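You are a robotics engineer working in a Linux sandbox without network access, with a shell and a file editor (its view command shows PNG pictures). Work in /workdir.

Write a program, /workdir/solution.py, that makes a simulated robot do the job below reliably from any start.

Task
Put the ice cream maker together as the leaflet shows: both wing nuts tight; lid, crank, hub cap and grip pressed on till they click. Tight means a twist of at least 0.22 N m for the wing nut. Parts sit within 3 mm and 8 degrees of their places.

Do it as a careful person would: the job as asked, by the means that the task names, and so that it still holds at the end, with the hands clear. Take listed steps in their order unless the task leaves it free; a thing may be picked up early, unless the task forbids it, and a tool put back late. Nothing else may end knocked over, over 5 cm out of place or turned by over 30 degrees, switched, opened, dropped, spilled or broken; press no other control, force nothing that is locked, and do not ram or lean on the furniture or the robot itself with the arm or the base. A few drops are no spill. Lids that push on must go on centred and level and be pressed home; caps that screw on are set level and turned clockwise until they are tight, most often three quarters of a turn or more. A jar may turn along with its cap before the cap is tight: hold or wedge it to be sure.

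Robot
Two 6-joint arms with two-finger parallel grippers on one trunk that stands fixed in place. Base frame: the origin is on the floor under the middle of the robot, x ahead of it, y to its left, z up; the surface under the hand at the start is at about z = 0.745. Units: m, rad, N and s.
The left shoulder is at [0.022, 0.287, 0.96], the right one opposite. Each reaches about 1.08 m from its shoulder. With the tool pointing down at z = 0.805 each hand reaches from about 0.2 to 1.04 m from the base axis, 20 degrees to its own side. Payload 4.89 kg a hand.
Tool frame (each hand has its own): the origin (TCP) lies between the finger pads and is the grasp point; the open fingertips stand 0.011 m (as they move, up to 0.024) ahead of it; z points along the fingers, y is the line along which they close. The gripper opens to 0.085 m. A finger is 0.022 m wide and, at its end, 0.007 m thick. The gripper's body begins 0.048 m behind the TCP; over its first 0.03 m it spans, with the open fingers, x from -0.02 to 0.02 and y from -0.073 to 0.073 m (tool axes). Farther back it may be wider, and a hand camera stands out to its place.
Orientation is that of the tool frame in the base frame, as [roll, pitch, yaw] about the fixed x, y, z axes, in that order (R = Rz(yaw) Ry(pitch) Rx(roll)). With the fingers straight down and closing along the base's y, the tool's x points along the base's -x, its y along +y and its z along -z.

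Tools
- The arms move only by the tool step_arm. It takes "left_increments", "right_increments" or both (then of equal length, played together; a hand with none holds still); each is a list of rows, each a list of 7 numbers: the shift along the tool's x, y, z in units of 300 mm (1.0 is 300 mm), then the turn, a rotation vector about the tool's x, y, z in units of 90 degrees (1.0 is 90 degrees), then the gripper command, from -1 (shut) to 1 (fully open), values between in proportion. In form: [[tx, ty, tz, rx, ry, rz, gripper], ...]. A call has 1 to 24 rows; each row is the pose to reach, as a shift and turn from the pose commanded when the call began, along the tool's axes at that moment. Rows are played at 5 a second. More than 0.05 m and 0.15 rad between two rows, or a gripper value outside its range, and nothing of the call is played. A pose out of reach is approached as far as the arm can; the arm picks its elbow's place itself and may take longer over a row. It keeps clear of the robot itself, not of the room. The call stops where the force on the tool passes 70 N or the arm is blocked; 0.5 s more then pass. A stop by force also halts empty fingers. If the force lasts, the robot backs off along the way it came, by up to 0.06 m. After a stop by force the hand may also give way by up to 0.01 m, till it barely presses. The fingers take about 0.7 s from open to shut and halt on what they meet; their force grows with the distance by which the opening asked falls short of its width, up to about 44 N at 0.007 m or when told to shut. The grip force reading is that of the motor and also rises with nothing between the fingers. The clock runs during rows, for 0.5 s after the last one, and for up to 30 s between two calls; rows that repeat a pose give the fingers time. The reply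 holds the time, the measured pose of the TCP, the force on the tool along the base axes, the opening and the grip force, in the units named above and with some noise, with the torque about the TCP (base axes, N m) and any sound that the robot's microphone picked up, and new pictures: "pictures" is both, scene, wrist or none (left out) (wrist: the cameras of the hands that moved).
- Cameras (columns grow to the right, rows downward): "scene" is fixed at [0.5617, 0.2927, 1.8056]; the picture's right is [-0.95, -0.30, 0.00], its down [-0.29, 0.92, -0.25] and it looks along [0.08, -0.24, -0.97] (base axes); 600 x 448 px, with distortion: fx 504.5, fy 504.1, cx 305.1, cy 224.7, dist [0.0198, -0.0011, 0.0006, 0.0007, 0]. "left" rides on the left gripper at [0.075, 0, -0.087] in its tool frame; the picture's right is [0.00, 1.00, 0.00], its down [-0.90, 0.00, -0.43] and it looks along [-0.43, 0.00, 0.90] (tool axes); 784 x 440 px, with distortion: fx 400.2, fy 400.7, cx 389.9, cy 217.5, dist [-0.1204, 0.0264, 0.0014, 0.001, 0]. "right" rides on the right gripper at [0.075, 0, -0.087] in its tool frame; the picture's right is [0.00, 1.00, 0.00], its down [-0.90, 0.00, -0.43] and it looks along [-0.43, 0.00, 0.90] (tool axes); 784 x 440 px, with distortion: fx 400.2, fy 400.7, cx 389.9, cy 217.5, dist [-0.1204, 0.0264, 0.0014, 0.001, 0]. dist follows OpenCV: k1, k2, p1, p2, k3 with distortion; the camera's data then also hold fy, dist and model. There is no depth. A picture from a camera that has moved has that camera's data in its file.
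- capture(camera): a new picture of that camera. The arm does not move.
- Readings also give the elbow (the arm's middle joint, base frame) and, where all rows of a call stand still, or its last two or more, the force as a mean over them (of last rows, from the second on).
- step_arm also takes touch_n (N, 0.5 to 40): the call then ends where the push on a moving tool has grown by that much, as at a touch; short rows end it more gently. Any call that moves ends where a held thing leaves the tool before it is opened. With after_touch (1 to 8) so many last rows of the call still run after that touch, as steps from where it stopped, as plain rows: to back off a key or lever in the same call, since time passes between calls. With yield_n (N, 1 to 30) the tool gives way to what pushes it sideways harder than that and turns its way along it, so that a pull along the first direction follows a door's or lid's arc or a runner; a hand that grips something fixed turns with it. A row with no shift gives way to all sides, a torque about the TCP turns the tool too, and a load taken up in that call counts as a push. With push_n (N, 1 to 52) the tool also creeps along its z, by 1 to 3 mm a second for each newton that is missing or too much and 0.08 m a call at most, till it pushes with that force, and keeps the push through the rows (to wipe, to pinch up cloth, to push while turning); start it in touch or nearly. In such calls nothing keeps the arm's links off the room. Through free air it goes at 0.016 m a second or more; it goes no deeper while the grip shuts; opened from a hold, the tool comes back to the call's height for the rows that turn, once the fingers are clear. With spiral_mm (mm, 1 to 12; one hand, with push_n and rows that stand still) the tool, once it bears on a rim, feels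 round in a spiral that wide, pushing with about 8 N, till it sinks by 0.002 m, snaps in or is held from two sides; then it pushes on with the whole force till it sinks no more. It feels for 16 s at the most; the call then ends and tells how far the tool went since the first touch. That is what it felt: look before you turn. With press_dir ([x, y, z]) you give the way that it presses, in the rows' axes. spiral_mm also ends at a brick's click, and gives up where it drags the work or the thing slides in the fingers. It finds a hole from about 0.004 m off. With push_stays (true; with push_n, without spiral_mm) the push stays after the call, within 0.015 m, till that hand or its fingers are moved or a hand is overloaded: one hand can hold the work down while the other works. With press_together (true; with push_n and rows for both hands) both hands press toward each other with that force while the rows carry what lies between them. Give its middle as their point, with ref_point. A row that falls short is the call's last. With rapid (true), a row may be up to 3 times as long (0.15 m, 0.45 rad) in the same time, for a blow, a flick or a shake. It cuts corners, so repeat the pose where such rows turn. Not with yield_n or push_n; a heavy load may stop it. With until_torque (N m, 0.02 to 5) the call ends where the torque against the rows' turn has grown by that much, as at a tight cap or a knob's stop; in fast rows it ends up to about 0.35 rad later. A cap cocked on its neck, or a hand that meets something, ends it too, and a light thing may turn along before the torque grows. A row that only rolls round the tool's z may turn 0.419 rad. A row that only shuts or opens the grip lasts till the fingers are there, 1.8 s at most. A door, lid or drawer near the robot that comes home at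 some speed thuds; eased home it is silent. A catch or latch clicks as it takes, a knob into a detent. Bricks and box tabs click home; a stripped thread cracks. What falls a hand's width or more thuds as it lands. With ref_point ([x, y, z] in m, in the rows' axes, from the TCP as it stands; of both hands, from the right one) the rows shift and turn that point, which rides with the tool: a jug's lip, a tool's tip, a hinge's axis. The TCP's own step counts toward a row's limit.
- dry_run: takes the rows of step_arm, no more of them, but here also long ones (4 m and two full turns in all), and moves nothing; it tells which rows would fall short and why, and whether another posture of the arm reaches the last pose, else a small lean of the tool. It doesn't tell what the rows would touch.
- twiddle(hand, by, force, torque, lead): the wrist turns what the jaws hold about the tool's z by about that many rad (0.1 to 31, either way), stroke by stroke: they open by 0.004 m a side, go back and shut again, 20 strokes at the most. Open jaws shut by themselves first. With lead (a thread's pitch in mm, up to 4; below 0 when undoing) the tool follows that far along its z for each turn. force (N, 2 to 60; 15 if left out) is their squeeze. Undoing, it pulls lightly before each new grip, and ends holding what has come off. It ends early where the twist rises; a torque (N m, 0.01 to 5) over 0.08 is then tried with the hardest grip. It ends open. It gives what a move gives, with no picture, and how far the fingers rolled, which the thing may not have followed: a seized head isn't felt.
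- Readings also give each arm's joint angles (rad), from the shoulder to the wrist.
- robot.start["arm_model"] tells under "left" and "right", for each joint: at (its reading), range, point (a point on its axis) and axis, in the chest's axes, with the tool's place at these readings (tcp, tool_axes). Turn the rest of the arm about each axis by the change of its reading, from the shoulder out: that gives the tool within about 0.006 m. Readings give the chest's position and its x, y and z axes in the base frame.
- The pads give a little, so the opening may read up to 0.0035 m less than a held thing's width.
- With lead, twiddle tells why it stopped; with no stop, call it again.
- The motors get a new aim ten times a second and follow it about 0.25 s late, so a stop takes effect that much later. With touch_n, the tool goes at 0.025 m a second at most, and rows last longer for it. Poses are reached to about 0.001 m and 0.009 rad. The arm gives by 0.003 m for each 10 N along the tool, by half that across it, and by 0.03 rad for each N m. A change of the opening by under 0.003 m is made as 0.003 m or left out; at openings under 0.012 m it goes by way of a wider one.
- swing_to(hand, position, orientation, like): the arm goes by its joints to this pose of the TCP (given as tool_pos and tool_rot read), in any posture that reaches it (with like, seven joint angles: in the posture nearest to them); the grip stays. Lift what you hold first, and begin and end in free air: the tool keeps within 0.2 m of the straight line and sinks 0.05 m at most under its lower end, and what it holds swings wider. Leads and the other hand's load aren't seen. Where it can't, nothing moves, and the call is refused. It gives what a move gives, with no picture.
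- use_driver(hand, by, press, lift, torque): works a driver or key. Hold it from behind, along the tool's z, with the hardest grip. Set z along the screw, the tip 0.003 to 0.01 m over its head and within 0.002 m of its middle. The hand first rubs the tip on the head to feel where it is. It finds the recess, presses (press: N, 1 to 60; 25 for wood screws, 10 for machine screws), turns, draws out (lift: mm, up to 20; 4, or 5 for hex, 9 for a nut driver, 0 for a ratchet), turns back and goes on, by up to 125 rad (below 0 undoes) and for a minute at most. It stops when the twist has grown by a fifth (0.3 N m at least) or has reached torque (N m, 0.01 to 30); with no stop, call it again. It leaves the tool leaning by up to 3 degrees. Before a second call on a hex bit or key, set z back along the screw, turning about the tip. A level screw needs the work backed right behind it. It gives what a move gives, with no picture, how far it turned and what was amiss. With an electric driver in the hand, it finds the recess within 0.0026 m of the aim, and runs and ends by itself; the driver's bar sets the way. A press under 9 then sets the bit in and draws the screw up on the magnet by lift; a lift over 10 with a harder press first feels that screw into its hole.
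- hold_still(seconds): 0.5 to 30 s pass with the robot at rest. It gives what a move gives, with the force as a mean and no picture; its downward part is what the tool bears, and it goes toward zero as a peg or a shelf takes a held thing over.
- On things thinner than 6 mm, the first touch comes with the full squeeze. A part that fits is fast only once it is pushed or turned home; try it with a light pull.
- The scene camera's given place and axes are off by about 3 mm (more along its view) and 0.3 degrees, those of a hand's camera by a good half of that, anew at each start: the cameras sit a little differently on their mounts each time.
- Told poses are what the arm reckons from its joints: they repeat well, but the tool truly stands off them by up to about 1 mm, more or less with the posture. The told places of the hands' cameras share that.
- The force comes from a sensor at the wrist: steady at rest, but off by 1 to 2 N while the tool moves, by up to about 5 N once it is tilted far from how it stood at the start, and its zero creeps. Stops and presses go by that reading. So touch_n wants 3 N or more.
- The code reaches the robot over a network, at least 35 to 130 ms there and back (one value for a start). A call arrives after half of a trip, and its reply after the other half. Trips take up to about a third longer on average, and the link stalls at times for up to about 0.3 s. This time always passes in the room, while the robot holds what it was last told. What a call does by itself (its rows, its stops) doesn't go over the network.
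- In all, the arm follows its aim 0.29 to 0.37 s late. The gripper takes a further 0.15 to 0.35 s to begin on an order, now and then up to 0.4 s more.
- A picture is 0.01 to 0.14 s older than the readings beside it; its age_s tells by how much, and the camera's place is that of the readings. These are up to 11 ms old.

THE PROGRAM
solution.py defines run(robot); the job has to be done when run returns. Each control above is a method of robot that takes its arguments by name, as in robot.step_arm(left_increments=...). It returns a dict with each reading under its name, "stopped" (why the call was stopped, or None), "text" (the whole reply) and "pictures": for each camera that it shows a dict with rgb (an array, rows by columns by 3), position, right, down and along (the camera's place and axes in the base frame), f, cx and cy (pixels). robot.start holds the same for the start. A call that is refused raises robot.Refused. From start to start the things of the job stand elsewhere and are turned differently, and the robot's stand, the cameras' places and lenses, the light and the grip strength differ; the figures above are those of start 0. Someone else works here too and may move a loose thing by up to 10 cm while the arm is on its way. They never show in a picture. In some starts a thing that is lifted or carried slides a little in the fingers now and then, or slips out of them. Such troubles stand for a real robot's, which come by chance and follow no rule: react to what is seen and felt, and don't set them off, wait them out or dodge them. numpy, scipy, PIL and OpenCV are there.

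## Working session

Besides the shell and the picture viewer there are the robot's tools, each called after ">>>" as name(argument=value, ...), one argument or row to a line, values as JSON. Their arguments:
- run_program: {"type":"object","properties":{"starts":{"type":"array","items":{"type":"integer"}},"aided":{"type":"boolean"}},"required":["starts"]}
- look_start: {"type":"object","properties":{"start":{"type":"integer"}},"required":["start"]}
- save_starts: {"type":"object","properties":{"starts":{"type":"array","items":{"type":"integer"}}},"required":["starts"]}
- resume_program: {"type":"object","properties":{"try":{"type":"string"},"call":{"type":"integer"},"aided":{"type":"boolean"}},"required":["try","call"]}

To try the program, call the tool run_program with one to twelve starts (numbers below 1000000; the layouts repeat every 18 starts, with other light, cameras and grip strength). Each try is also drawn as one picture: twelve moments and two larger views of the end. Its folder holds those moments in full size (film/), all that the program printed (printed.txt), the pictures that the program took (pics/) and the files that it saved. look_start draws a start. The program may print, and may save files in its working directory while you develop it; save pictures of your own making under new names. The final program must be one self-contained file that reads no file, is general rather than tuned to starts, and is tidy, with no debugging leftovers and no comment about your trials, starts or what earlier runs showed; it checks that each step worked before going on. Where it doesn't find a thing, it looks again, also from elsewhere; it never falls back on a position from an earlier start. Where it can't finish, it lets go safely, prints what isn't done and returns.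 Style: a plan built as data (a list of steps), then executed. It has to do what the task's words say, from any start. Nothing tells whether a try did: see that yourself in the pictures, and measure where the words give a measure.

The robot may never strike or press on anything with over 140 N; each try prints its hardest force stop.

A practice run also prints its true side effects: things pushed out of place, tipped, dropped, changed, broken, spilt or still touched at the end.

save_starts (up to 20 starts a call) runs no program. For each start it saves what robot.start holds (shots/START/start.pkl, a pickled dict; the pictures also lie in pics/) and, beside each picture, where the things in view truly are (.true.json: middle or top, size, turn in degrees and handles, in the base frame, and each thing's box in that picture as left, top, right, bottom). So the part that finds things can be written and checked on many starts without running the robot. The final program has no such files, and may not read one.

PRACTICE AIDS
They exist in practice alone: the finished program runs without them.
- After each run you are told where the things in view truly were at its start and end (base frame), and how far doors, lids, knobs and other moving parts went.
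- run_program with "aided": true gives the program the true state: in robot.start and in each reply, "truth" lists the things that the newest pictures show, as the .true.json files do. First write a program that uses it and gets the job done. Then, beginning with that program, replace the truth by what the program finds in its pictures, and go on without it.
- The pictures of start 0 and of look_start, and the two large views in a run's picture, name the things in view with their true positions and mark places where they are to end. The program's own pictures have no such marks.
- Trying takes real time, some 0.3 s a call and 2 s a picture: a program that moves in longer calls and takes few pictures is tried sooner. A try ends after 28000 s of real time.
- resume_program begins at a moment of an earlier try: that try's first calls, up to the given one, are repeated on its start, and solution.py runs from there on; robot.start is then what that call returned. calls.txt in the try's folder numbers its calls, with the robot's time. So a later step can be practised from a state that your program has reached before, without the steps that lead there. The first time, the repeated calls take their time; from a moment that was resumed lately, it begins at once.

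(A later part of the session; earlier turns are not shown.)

```bash
cd /workdir && wc -l src/*.py dev/*.py && cat src/a_base.py src/b_shapes.py
```

```text
   107 src/a_base.py
   262 src/b_shapes.py
   260 src/c_vision.py
   311 src/d_search.py
   253 src/e_arm.py
   119 src/f_grasp.py
   339 src/g_job.py
     6 dev/a1.py
    50 dev/c1.py
    45 dev/c2.py
     8 dev/c3.py
    54 dev/collect.py
    42 dev/collect2.py
    13 dev/e1.py
    28 dev/e2.py
    33 dev/e3.py
    17 dev/e4.py
    22 dev/e5.py
    30 dev/e6.py
    60 dev/e7.py
    42 dev/exlib.py
    60 dev/exlib2.py
    26 dev/fake.py
    15 dev/lab.py
    50 dev/lib.py
    13 dev/m1.py
    20 dev/m2.py
    26 dev/meas.py
    33 dev/p1.py
    27 dev/s1.py
    19 dev/s2.py
     9 dev/sheet.py
    10 dev/show.py
    13 dev/t1.py
    32 dev/t2.py
    26 dev/t3.py
     5 dev/t4.py
    18 dev/t5.py
    60 dev/tail.py
    53 dev/tune.py
    27 dev/x_screw.py
  2643 total
"""Put the ice cream maker together as its leaflet shows.

The hand cameras find every part by fitting its shape to the edges in several
pictures. A part that lies wrongly is stood up first. Then it is picked up,
measured again in the fingers, put in its place by sight and touch, and
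checked. The job is the list PLAN near the end of this file.
"""
import copy
import functools
import itertools
from dataclasses import dataclass, replace

import cv2
import numpy as np
from scipy.spatial import ConvexHull
from scipy.spatial.transform import Rotation

# ---------------------------------------------------------------- geometry

MM = 0.001
X, Y, Z = np.eye(3)


def unit(v):
    v = np.asarray(v, float)
    return v / np.maximum(np.linalg.norm(v, axis=-1, keepdims=True), 1e-12)


def norm(v):
    return np.linalg.norm(v, axis=-1)


def pose(rot=np.eye(3), at=(0, 0, 0)):
    out = np.eye(4)
    out[:3, :3], out[:3, 3] = rot, at
    return out


def shift(*xyz):
    return pose(at=np.ravel(xyz))


def turn(axis, degrees):
    return pose(Rotation.from_rotvec(unit(axis) * np.radians(degrees)).as_matrix())


def inv(p):
    return pose(p[:3, :3].T, -p[:3, :3].T @ p[:3, 3])


def rigid(p):
    """The pose, rid of rounding errors."""
    left, _, right = np.linalg.svd(p[:3, :3])
    return pose(left @ right, p[:3, 3])


def carry(p, points):
    """The points, moved by a pose or by each of a stack of poses."""
    return points @ np.swapaxes(p[..., :3, :3], -1, -2) + p[..., None, :3, 3]


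def rotvec(p):
    return Rotation.from_matrix(p[..., :3, :3]).as_rotvec()


def angle(a, b):
    return np.degrees(np.arccos(np.clip(unit(a) @ unit(b), -1, 1)))


def tilt(p):
    return angle(p[:3, 2], Z)


def heading(v):
    return np.degrees(np.arctan2(v[1], v[0]))


def level(p):
    """The pose, stood exactly upright."""
    return shift(p[:3, 3]) @ turn(Z, heading(p[:3, 0]))


def swing(a, b):
    """The shortest turn that takes direction a to direction b."""
    axis = np.cross(a, b)
    if norm(axis) < 1e-9:
        axis = np.cross(a, X if abs(unit(a)[0]) < 0.9 else Y)
    return turn(axis, angle(a, b))


def about(point, p):
    """The turn p, made about a point."""
    return shift(point) @ p @ shift(-np.asarray(point))


def blend(a, b, shares):
    """Poses on the straight way from a to b."""
    shares = np.atleast_1d(shares)[:, None]
    out = np.tile(np.eye(4), (len(shares), 1, 1))
    out[:, :3, :3] = a[:3, :3] @ Rotation.from_rotvec(shares * rotvec(inv(a) @ b)).as_matrix()
    out[:, :3, 3] = a[:3, 3] + shares * (b[:3, 3] - a[:3, 3])
    return out


def gap(a, b):
    """Distance and angle in degrees between two poses."""
    return norm(a[:3, 3] - b[:3, 3]), np.degrees(norm(rotvec(inv(a) @ b)))


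# ---------------------------------------------------------------- shapes

def corners_of(points):
    return points[ConvexHull(points).vertices]


class Solid:
    """An outline in mm, spun about z or, if depth is given, drawn along z.

    Further outlines are holes. step is the spacing of the points on it.
    """

    def __init__(self, *outlines, depth=None, at=np.eye(4), step=1.5):
        self.loops = []
        for k, outline in enumerate(outlines):
            loop = np.array(outline, float) * MM
            area = cv2.contourArea(np.float32(loop / MM), oriented=True)
            self.loops.append(loop if (area > 0) == (k == 0) else loop[::-1])
        self.depth = None if depth is None else np.array(depth) * MM
        self.at, self.back, self.step = at, inv(at), step * MM
        loops = self.loops if depth else [self.loops[0], self.loops[0] * (-1, 1)]
        self.cell = max(0.15 * MM, np.ptp(loops[0], axis=0).max() / 600)
        self.corner = np.vstack(loops).min(0) - 20 * MM
        size = (np.ptp(np.vstack(loops), axis=0) + 40 * MM) / self.cell
        full = np.zeros(size.astype(int)[::-1], np.uint8)
        for k, loop in enumerate(loops):
            corners = np.int32(np.round((loop - self.corner) / self.cell * 16))
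            cv2.fillPoly(full, [corners], int(k == 0 or not depth), shift=4)
        self.table = self.cell * (cv2.distanceTransform(1 - full, cv2.DIST_L2, 5)
                                  - cv2.distanceTransform(full, cv2.DIST_L2, 5) + full)

    def flat_distance(self, flat):
        cells = (flat - self.corner) / self.cell
        near = np.clip(cells, 0, np.array(self.table.shape[::-1]) - 1)
        index = (near + 0.5).astype(int)
        return self.table[index[:, 1], index[:, 0]] + norm(cells - near) * self.cell

    def distance(self, points):
        p = carry(self.back, points)
        if self.depth is None:
            return self.flat_distance(np.c_[np.hypot(p[:, 0], p[:, 1]), p[:, 2]])
        a = self.flat_distance(p[:, :2])
        b = np.maximum(self.depth[0] - p[:, 2], p[:, 2] - self.depth[1])
        return np.where((a > 0) & (b > 0), np.hypot(a, b), np.maximum(a, b))

    def sweep(self, flat, stations, vector=False):
        """Points or vectors of the outline, taken to these angles or depths."""
        if self.depth is None:
            return np.c_[flat[0] * np.cos(stations), flat[0] * np.sin(stations), flat[1] + 0 * stations]
        return np.c_[np.tile(flat, (len(stations), 1)), stations * (not vector)]

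    def stations(self, flat, least=1):
        """Even stations along the sweep, and the length between two."""
        low, high = (0, 2 * np.pi) if self.depth is None else self.depth
        length = (high - low) * (flat[0] if self.depth is None else 1)
        count = max(least, int(np.ceil(length / self.step)))
        return low + (high - low) * (np.arange(count) + 0.5) / count, length / count

    def sides(self):
        """Each side of the outline: start, run, normal, the normal before it, points on it."""
        for loop in self.loops:
            runs = np.roll(loop, -1, 0) - loop
            normals = unit(runs[:, ::-1] * (1, -1))
            for start, run, normal, before in zip(loop, runs, normals, np.roll(normals, 1, 0)):
                count = int(np.ceil(norm(run) / self.step))
                yield start, run / count, normal, before, start + run * (np.arange(count)[:, None] + 0.5) / count

    def edges(self):
        """Pieces of edge: place, run, the normals at both sides, whether sharp, whether convex."""
        pieces = []

        def add(place, run, one, other, sharp, convex):
            pieces.append(np.stack(np.broadcast_arrays(place, run, one, other, [sharp, convex, 0]), 1))

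        for start, run, normal, before, points in self.sides():
            if self.depth is not None or start[0] > 0:
                where, length = self.stations(start, 1 if self.depth is not None else 16)
                way = Z if self.depth is not None else self.sweep((1, 0), where + np.pi / 2)
                add(self.sweep(start, where), way * length, self.sweep(before, where, True),
                    self.sweep(normal, where, True), normal @ before < 0.75, before @ run < 0)
            for point in points:
                if self.depth is not None:
                    add(self.sweep(point, self.depth), np.r_[run, 0], np.r_[normal, 0], [-Z, Z], True, True)
                elif point[0] > 0 and normal[0] > 0.1:
                    where = np.linspace(0, 2 * np.pi, 36, endpoint=False)
                    add(self.sweep(point, where), self.sweep(run, where), self.sweep(normal, where - np.pi / 36),
                        self.sweep(normal, where + np.pi / 36), False, True)
        out = np.concatenate(pieces)
        out[:, :4] = out[:, :4] @ self.at[:3, :3].T
        out[:, 0] += self.at[:3, 3]
        return out

    def hull(self):
        return corners_of(self.skin)

    def skin(self):
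        """Points all over the surface."""
        out = []
        for start, _, _, _, points in self.sides():
            for point in [start, *points]:
                where = self.stations(point)[0]
                out.append(self.sweep(point, where if self.depth is None else np.r_[where[1:-1], self.depth]))
        if self.depth is not None:
            low, high = self.loops[0].min(0), self.loops[0].max(0)
            grid = np.mgrid[low[0]:high[0]:2 * self.step, low[1]:high[1]:2 * self.step].reshape(2, -1).T
            out += [self.sweep(point, self.depth) for point in grid[self.flat_distance(grid) < -self.step]]
        return carry(self.at, np.vstack(out))


class Shape:
    """Several solids as one thing."""

    def __init__(self, *solids):
        self.solids = solids
        self.skin = np.vstack([solid.skin for solid in solids])
        self.low, self.high = self.skin.min(0), self.skin.max(0)
        self.middle = (self.low + self.high) / 2
        self.radius = norm(self.skin - self.middle).max()

    def edges(self):
        out = []
        for solid in self.solids:
            edges = solid.edges()
            for other in self.solids:
                if other is not solid:
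                    edges = edges[other.distance(edges[:, 0]) > 0.3 * MM]
            out.append(edges)
        return np.concatenate(out)

    def hull(self):
        return corners_of(self.skin)

    @functools.lru_cache(maxsize=None)
    def outposts(self, count):
        """A few points of the hull, as far from each other as can be."""
        chosen = [self.hull[np.argmax(norm(self.hull - self.middle))]]
        while len(chosen) < count:
            chosen.append(self.hull[np.argmax(norm(self.hull[:, None] - chosen).min(1))])
        return np.array(chosen)

    def distance(self, points, far=0.05):
        """Signed distance of points in the shape's frame; beyond far it is only a lower bound."""
        out = norm(np.maximum(np.maximum(self.low - points, points - self.high), 0))
        near = out <= far
        if near.any():
            out[near] = np.min([solid.distance(points[near]) for solid in self.solids], 0)
        return out


def circle(radius, x=0, count=24):
    around = np.linspace(0, 2 * np.pi, count, endpoint=False)
    return np.c_[x + radius * np.cos(around), radius * np.sin(around)]


def oblong(x, y):
    return [(x[0], y[0]), (x[1], y[0]), (x[1], y[1]), (x[0], y[1])]


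def box(x, y, z, **more):
    return Solid(oblong(x, y), depth=z, **more)


def rod(radius, z, x=0, y=0, **more):
    return Solid(oblong((0, radius), z), at=shift(x * MM, y * MM, 0), **more)


HALF_TURNS = [np.eye(4), turn(Z, 180)]
UPRIGHT = turn(X, 90)  # stands an outline up in the x-z plane
SIDEWAYS = turn(Z, 90) @ UPRIGHT  # stands it up in the y-z plane
STUD_X, PIN_X = 94, 66

EARS = [box((76.5, 107.5), (-15.5, 15.5), (130, 140), at=half, step=2) for half in HALF_TURNS]
BOLTS = [Solid([(0, 140), (3.8, 140), (3.8, 162), (3, 163), (0, 163)], at=half @ shift(STUD_X * MM, 0, 0))
         for half in HALF_TURNS]
TUB = Shape(
    Solid([(0, 0), (70, 0), (80, 125), (70.8, 125), (61.5, 16), (0, 16)], step=5),
    Solid([(38.8, 16), (46.5, 16), (46.5, 31.5), (42.8, 31.5), (38.8, 26.5)], step=5),
    *[box((79, 86), (-14, 14), (103, 130), at=half, step=4) for half in HALF_TURNS], *EARS, *BOLTS)
CAN = Shape(Solid([(0, 0), (38, 0), (38, 105), (36, 105), (36, 4), (0, 4)], step=3))
DASHER = Shape(
    Solid([(0, 7), (5, 7), (5, 170.8), (3.8, 172), (0, 172)], step=2),
    Solid(oblong((28, 33.7), (0, 5)), step=3),
    *[box((-29.5, 29.5), (-3, 3), (z - 3, z + 3), step=3) for z in (4, 44, 83.5)],
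    *[box((-7, 7), (-1, 1), (5, 86), at=half @ shift(26 * MM, 0, 0) @ turn(Z, 35), step=3) for half in HALF_TURNS])
LID = Shape(Solid([(39, 0), (41.7, 0), (41.7, 11.2), (14, 11.2), (14, 24), (5.75, 24), (5.75, 8), (39, 8)], step=2))
BRIDGE = Shape(Solid(oblong((-108, 108), (-17, 17)), circle(9.5), circle(4.8, -STUD_X, 16), circle(4.8, STUD_X, 16),
                     depth=(0, 12), step=3))
BUSHING = Shape(Solid([(5.4, 0), (7.8, 0), (9, 1.5), (9, 12), (15, 12), (15, 21), (5.4, 21)]))
NUT = Shape(
    Solid([(4.5, 0), (9, 0), (8.5, 10.7), (4.5, 10.7)]),
    *[Solid([(6, 1), (14.5, 3.5), (21.5, 12.5), (20, 18.5), (16, 19.8), (12, 18.5), (6, 10.7)], depth=(-2, 2),
            at=half @ UPRIGHT) for half in HALF_TURNS])
CRANK = Shape(
    Solid(oblong((5.5, 13), (0, 21.6))),
    box((9, PIN_X), (-7.8, 7.8), (14, 21.6), step=2),
    rod(11, (14, 21.6), PIN_X),
    Solid([(0, 21.6), (3.5, 21.6), (3.5, 45), (2.6, 46), (0, 46)], at=shift(PIN_X * MM, 0, 0)))
CAP = Shape(Solid([(6.2, 0), (10.6, 0), (11, 1), (11, 10), (10, 12.7), (7.5, 16), (4, 17.6), (0, 18), (0, 10), (5.3, 10)]))
GRIP = Shape(Solid([(5, 0), (9, 0), (12.5, 28.5), (13.2, 40.5), (11.4, 46.2), (5.5, 50), (0, 50), (0, 26), (5, 26)]))
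STUDS, FORE_STUD, HIND_STUD = Shape(*EARS, *BOLTS), Shape(BOLTS[0]), Shape(BOLTS[1])
SHAFT = Shape(Solid([(0, 100), (5, 100), (5, 170.8), (3.8, 172), (0, 172)]))
PIN = Shape(*CRANK.solids[2:])
PLATE = box((-135, 135), (-140, 140), (0, 10), step=8)
PEG_BOARD = Shape(PLATE, rod(4.2, (10, 23), 60, -60))
RAIL_BOARD = Shape(
    PLATE, rod(4.2, (10, 28), -85, -80), rod(3.5, (10, 24), 70, -80),
    *[box((x - 4, x + 4), (75, 125), (10, 18), step=3) for x in (-50, 50)])
LEAFLET = Shape(Solid([(-95, 0), (100, 0), (97, 265)], depth=(-210, 210), at=SIDEWAYS, step=10))


def fingertip(width):
    """How far the fingertips stand ahead of the TCP at this opening."""
    return np.sqrt(0.0575 ** 2 - (width / 2 - 0.0057) ** 2) - 0.033


CAMERA = pose(np.array([Y, unit([-0.9022, 0, -0.4315]), unit([-0.4315, 0, 0.9022])]).T, (0.075, 0, -0.087))
PAD = [(-11, -37.5), (11, -37.5), (11, -4.5), (10.4, -2.2), (8.8, -0.6), (6.5, 0),
       (-6.5, 0), (-8.8, -0.6), (-10.4, -2.2), (-11, -4.5)]
FINGER = Shape(
    Solid(PAD, depth=(-7.3, 0), at=UPRIGHT, step=3),
    Solid([(7.3, -6.5), (11.5, -6.5), (13, -11), (13, -42), (7.3, -42)], depth=(-7.5, 7.5), at=turn(Z, 90) @ UPRIGHT, step=4))
PALM = Shape(
    Solid([(-20, -48), (20, -48), (40, -75), (40, -105), (-40, -105), (-40, -75)], depth=(-20, 20), at=SIDEWAYS, step=8),
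    rod(38, (-200, -90), step=14),
    box((-56, -36), (-15, 15), (-120, -83), step=10))
HOUSING = Shape(box((-15, 15), (-15, 50), (-26, 2), at=CAMERA, step=8))


@functools.lru_cache(maxsize=None)
def knuckle(width_mm):
    inner, tip = width_mm / 2, fingertip(width_mm * MM) / MM
    outline = [(inner, tip - 38), (inner + 13, tip - 37), (inner + 30, tip - 44), (max(inner + 30, 67), -72),
               (40, -100), (10, -70)]
    return Shape(Solid(outline, depth=(-18, 18), at=SIDEWAYS, step=7))


def fingers(width):
    return [(FINGER, half @ shift(0, width / 2, fingertip(width))) for half in HALF_TURNS]


def gripper(width):
    """The shapes of the gripper at this opening, with their poses in the tool frame."""
    links = knuckle(int(round(width / MM / 4)) * 4)
    return fingers(width) + [(links, half) for half in HALF_TURNS] + [(PALM, np.eye(4))]


def distance_to(bodies, points, far=0.05):
    """Distance of points from the nearest of these posed shapes."""
    flat = points.reshape(-1, 3)
    out = np.full(len(flat), np.inf)
    low, high = flat.min(0), flat.max(0)
    for shape, at in bodies:
        middle = carry(at, shape.middle[None])[0]
        apart = norm(middle - np.clip(middle, low, high)) - shape.radius
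        out = np.minimum(out, apart if apart > far else shape.distance(carry(inv(at), flat), far))
    return out.reshape(points.shape[:-1])
```

```bash
cd /workdir && cat src/c_vision.py
```

```text
# ---------------------------------------------------------------- vision

def camera_pose(picture):
    return rigid(pose(np.array([picture["right"], picture["down"], picture["along"]]).T, picture["position"]))


PALETTE = {
    "table": [(90, 52, 26), (98, 66, 44), (120, 72, 38), (136, 84, 48), (148, 98, 63), (159, 113, 80), (165, 104, 60),
              (181, 120, 72), (200, 145, 96), (185, 147, 111), (222, 176, 130)],
    "board": [(100, 72, 42), (138, 104, 66), (166, 133, 88), (182, 152, 104), (197, 162, 111), (200, 171, 122),
              (216, 191, 143), (224, 207, 166)],
    "red": [(37, 4, 2), (59, 7, 3), (82, 14, 5), (120, 24, 14), (170, 40, 26), (178, 53, 39), (187, 69, 55),
            (197, 92, 77), (209, 131, 114), (215, 160, 145)],
    "brass": [(68, 28, 4), (84, 40, 4), (98, 52, 4), (116, 70, 12), (154, 104, 30), (198, 155, 58), (218, 198, 97),
              (232, 215, 130)],
    "steel": [(8, 7, 6), (22, 19, 16), (42, 30, 17), (54, 46, 38), (84, 66, 44), (112, 95, 78), (118, 107, 93),
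              (156, 145, 132), (190, 181, 170), (225, 221, 215), (245, 243, 238)],
    "walnut": [(32, 10, 3), (47, 18, 5), (54, 28, 14), (69, 32, 12), (84, 42, 22), (100, 52, 26), (101, 58, 36),
               (116, 75, 53), (140, 100, 80)],
}


@functools.lru_cache(maxsize=None)
def colour_chances():
    """For each colour of the palette, a table by red, green and blue of how likely a pixel has it."""
    def tone(rgb):
        red, green, blue = np.log(np.float32(rgb) + 8).T
        return np.c_[(red - green) / 0.05, (green - blue) / 0.06, (red + green + blue) / 0.6]

    tones = tone(np.mgrid[1.5:256:4, 1.5:256:4, 1.5:256:4].reshape(3, -1).T)
    near = {name: sum((1 + np.sum((tones - shade) ** 2, 1) / 8) ** -6 for shade in tone(shades))
            for name, shades in PALETTE.items()}
    total = sum(near.values())
    return {name: np.float32(value / total).reshape(64, 64, 64) for name, value in near.items()}


def slopes_of(rgb):
    """The relative change of each colour per pixel, to the right and downward."""
    level = cv2.GaussianBlur(rgb, (0, 0), 5) + 25
    return [cv2.Scharr(rgb, -1, dx, 1 - dx) / (32 * level) for dx in (1, 0)]


class View:
    """A picture, where it was taken from, and what rode in front of the camera."""

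    def __init__(self, picture, eye, riders=(), tuning=(1.0, 0.0)):
        self.eye, self.riders, self.tuning = eye, list(riders), tuning
        self.rgb = cv2.GaussianBlur(np.float32(picture["rgb"]), (0, 0), 0.7)
        self.slopes = slopes_of(self.rgb)
        self.focal = np.array([picture["f"], picture.get("fy", picture["f"])])
        self.centre = np.array([picture["cx"], picture["cy"]])
        self.dist = picture.get("dist", np.zeros(5))
        self.size = np.array(self.rgb.shape[1::-1])

    def colour(self, names):
        """How likely each pixel has one of these colours."""
        vivid, greener = self.tuning
        tones = np.log(self.rgb + 8) + np.float32([0, greener, 0])
        tones += (vivid - 1) * (tones - tones.mean(2, keepdims=True))
        index = tuple(np.moveaxis(np.uint8(np.clip(np.exp(tones) - 8, 0, 255)) // 4, -1, 0))
        return sum(colour_chances()[name] for name in names)[index]

    def cover(self, clouds):
        """The pixels that lie within any of these clouds of points."""
        out = np.zeros(self.size[::-1], np.uint8)
        for points in clouds:
            points = points[(points - self.eye[:3, 3]) @ self.eye[:3, 2] > 0.02]
            if len(points):
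                cv2.fillConvexPoly(out, cv2.convexHull(np.int32(self.project(points))), 1)
        return out

    def uncovered(self, bodies):
        clouds = [carry(at, solid.hull + 0.08 * (shape.radius > 0.25) * (solid.hull - shape.middle))
                  for shape, at in self.riders + list(bodies) for solid in shape.solids]
        return np.float32(1 - cv2.dilate(self.cover(clouds), np.ones((7, 7))))

    def flatten(self, grid, *images):
        """Images of this view as they lie on a grid of points."""
        pixels = np.float32(self.project(grid))
        return [cv2.remap(image, pixels, None, cv2.INTER_LINEAR) for image in images]

    def moved(self, by):
        out = copy.copy(self)
        out.eye, out.riders = by @ self.eye, [(shape, by @ at) for shape, at in self.riders]
        return out

    def project(self, points):
        p = (points - self.eye[:3, 3]) @ self.eye[:3, :3]
        x, y = np.clip(np.moveaxis(p[..., :2] / np.maximum(p[..., 2:], 1e-3), -1, 0), -2, 2)
        k1, k2, p1, p2, k3 = self.dist
        r = x * x + y * y
        return np.stack([x * k + 2 * p1 * x * y + p2 * (r + 2 * x * x),
                         y * k + 2 * p2 * x * y + p1 * (r + 2 * y * y)], -1) * self.focal + self.centre

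    def frames(self, pixels, border=3):
        return ((pixels > border) & (pixels < self.size - 1 - border)).all(-1)

    def sees(self, points, bodies=()):
        """Which of the points lie in the picture with nothing before them."""
        seen = self.frames(self.project(points))
        if seen.any():
            seen[seen] = unhidden(points[seen], self.eye[:3, 3], self.riders + list(bodies))
        return seen


def balance(views):
    """Tune the colours of one camera's views to the palette, going by the table's wood."""
    red, green, blue = np.log(np.vstack([view.rgb[::4, ::4].reshape(-1, 3) for view in views]) + 8).T
    light = (red + green + blue) / 3
    wood = (red - green > max(0.22, 0.75 * np.percentile(red - green, 85))) & (np.abs(light - 4.75) < 0.4)
    if wood.any():
        vivid = np.median((0.84 - 0.3 * (light - 4.75))[wood] / (red - blue)[wood].clip(0.1))
        greener = np.median((0.54 * red + 0.46 * blue - green)[wood])
        for view in views:
            view.tuning = float(np.clip(vivid, 0.7, 1.4)), float(np.clip(greener, -0.06, 0.06))


def unhidden(points, eye, bodies, depth=-0.2 * MM):
    """Whether the lines from the points to the eye keep out of the bodies."""
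    free = np.ones(len(points), bool)
    for shape, at in bodies:
        start = carry(inv(at), points)
        line = carry(inv(at), eye[None]) - start
        line[line == 0] = 1e-9
        ends = np.sort([(shape.low - start) / line, (shape.high - start) / line], 0)
        enter, leave = np.maximum(ends[0].max(1), 0), np.minimum(ends[1].min(1), 1)
        ask = free & (enter < leave)
        if ask.any():
            count = int(np.clip(((leave - enter) * norm(line))[ask].max() / (1.5 * MM), 4, 60))
            shares = enter[ask, None] + (leave - enter)[ask, None] * (np.arange(count) + 0.5) / count
            probes = start[ask, None] + shares[..., None] * line[ask, None]
            free[ask] = shape.distance(probes.reshape(-1, 3)).reshape(shares.shape).min(1) > depth
    return free


def outline(shape, eye, most):
    """Evenly spaced points on the edges that a shape shows to an eye, all in the shape's frame.

    Gives the points, the way across each edge, points just clear of the surface, and the length each stands for.
    """
    edges = shape.edges
    rays = unit(eye - edges[:, 0])
    facing = np.einsum("nij,nj->ni", edges[:, 2:4], rays) > 0
    rim = (facing[:, 0] != facing[:, 1]) & (edges[:, 4, 1] > 0)
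    keep = rim | (facing.all(1) & (edges[:, 4, 0] > 0))
    edges, rays, rim = edges[keep], rays[keep], rim[keep]
    across = np.cross(rays, edges[:, 1])
    summed = np.cumsum(norm(across))
    count = min(most, len(edges))
    picks = np.searchsorted(summed, (np.arange(count) + 0.5) * summed[-1] / count)
    edges, across, rim = edges[picks], unit(across[picks]), rim[picks]
    outward = unit(edges[:, 2] + edges[:, 3])
    across *= np.where(np.sum(across * outward, 1) < 0, -1, 1)[:, None]
    probes = edges[:, 0] + 0.4 * MM * outward
    seen = unhidden(probes, eye, [(shape, np.eye(4))])
    return edges[seen, 0], across[seen], probes[seen], summed[-1] / count * np.where(rim[seen], 1, 0.6)


class Contour:
    """The part of a posed shape's outline that is in sight in a view."""

    def __init__(self, shape, at, view, bodies=(), most=260):
        points, across, probes, lengths = outline(shape, carry(inv(at), view.eye[None, :3, 3])[0], most)
        seen = view.sees(carry(at, probes), bodies)
        self.seen = seen.mean() if len(seen) else 0
        self.points, self.across = carry(at, points[seen]), across[seen] @ at[:3, :3].T
        self.pixels = view.project(self.points)
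        along = unit(view.project(self.points + 1e-4 * np.cross(self.across, unit(self.points - view.eye[:3, 3])))
                     - self.pixels)
        self.normals = along[:, ::-1] * (1, -1)
        self.scale = np.sum((view.project(self.points + 1e-4 * self.across) - self.pixels) * self.normals, 1) / 1e-4
        self.normals *= np.sign(self.scale)[:, None]
        self.scale = np.abs(self.scale)
        self.weight = self.scale * lengths[seen]

    def find_edges(self, view, reach):
        """Where edges cross each point's normal within reach (pixels), and how clear they are."""
        steps = np.arange(-np.ceil(reach) - 1, np.ceil(reach) + 2)
        where = np.float32(self.pixels[:, None] + steps[:, None] * self.normals[:, None])
        gx, gy = (cv2.remap(slope, where, None, cv2.INTER_LINEAR) for slope in view.slopes)
        nx, ny = self.normals.T[:, :, None, None]
        slope, astray = norm(gx * nx + gy * ny), norm(gx * ny - gy * nx)[:, 1:-1]
        before, here, after = slope[:, :-2], slope[:, 1:-1], slope[:, 2:]
        peak = (here > before) & (here >= after)
        offsets = steps[1:-1] + peak * (after - before) / np.where(peak, 2 * (2 * here - before - after), 1)
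        return offsets, peak * clearness(here, astray)


def clearness(slope, astray):
    """How surely a slope across an edge, with another along it, is that edge."""
    square = slope ** 2 + 1e-9
    return square / (square + FAINT ** 2) * (square / (square + astray ** 2)) ** 4


FAINT = 0.045  # relative change of colour per pixel that makes half an edge


@dataclass
class Fit:
    pose: np.ndarray
    shares: list  # for each view, the share of the expected edges that it shows
    seen: list  # for each view, the share of the shape that is in sight
    evidence: float

    @property
    def share(self):
        return np.average(self.shares, weights=np.add(self.seen, 1e-6))


def judge(shape, at, views, bodies=(), blur=0.9):
    shares, seen, evidence = [], [], 0
    for view in views:
        contour = Contour(shape, at, view, bodies)
        seen.append(contour.seen)
        if len(contour.points) < 5:
            shares.append(0.0)
            continue
        offsets, clear = contour.find_edges(view, 3)
        hits = (clear * np.exp(-0.5 * (offsets / blur) ** 2)).max(1)
        shares.append(np.average(hits, weights=contour.weight))
        evidence += contour.weight @ (hits - 0.2)
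    return Fit(at, shares, seen, evidence)


def refine(shape, start, views, bodies=(), give=(20, 20, 20, 30, 30, 30), axes=None, blurs=(4, 2.5, 1.5, 1, 0.8)):
    """Move a posed shape till its edges lie on those in the pictures.

    give is how far it may be off: mm along and degrees about the given axes.
    """
    axes = shift(carry(start, shape.middle[None])) if axes is None else rigid(axes)
    give = np.r_[np.array(give[:3]) * MM, np.radians(give[3:])]
    at = start = rigid(start)
    for blur in blurs:
        rows, offsets, clear, weight = [], [], [], []
        for view in views:
            contour = Contour(shape, at, view, bodies)
            if len(contour.points) >= 5:
                across, arms = contour.across @ axes[:3, :3], carry(inv(axes), contour.points)
                rows.append(np.c_[across, np.cross(arms, across)] * contour.scale[:, None])
                found = contour.find_edges(view, 2.5 * blur + 1)
                offsets.append(found[0])
                clear.append(found[1])
                weight.append(contour.weight)
        if not rows:
            break
        rows, offsets, clear, weight = map(np.concatenate, (rows, offsets, clear, weight))
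        so_far = inv(axes) @ at @ inv(start) @ axes
        so_far, step = np.r_[so_far[:3, 3], rotvec(so_far)], np.zeros(6)
        for _ in range(5):
            likely = clear * np.exp(-0.5 * ((offsets - (rows @ step)[:, None]) / blur) ** 2)
            total = likely.sum(1) + 1e-9
            trust = weight * total / (total + 0.25) / (3 * blur ** 2)
            aims = (likely * offsets).sum(1) / total
            step = np.linalg.solve(rows.T @ (rows * trust[:, None]) + np.diag(give ** -2.0),
                                   rows.T @ (aims * trust) - so_far / give ** 2)
        at = axes @ pose(Rotation.from_rotvec(step[3:]).as_matrix(), step[:3]) @ inv(axes) @ at
    return judge(shape, at, views, bodies)
```

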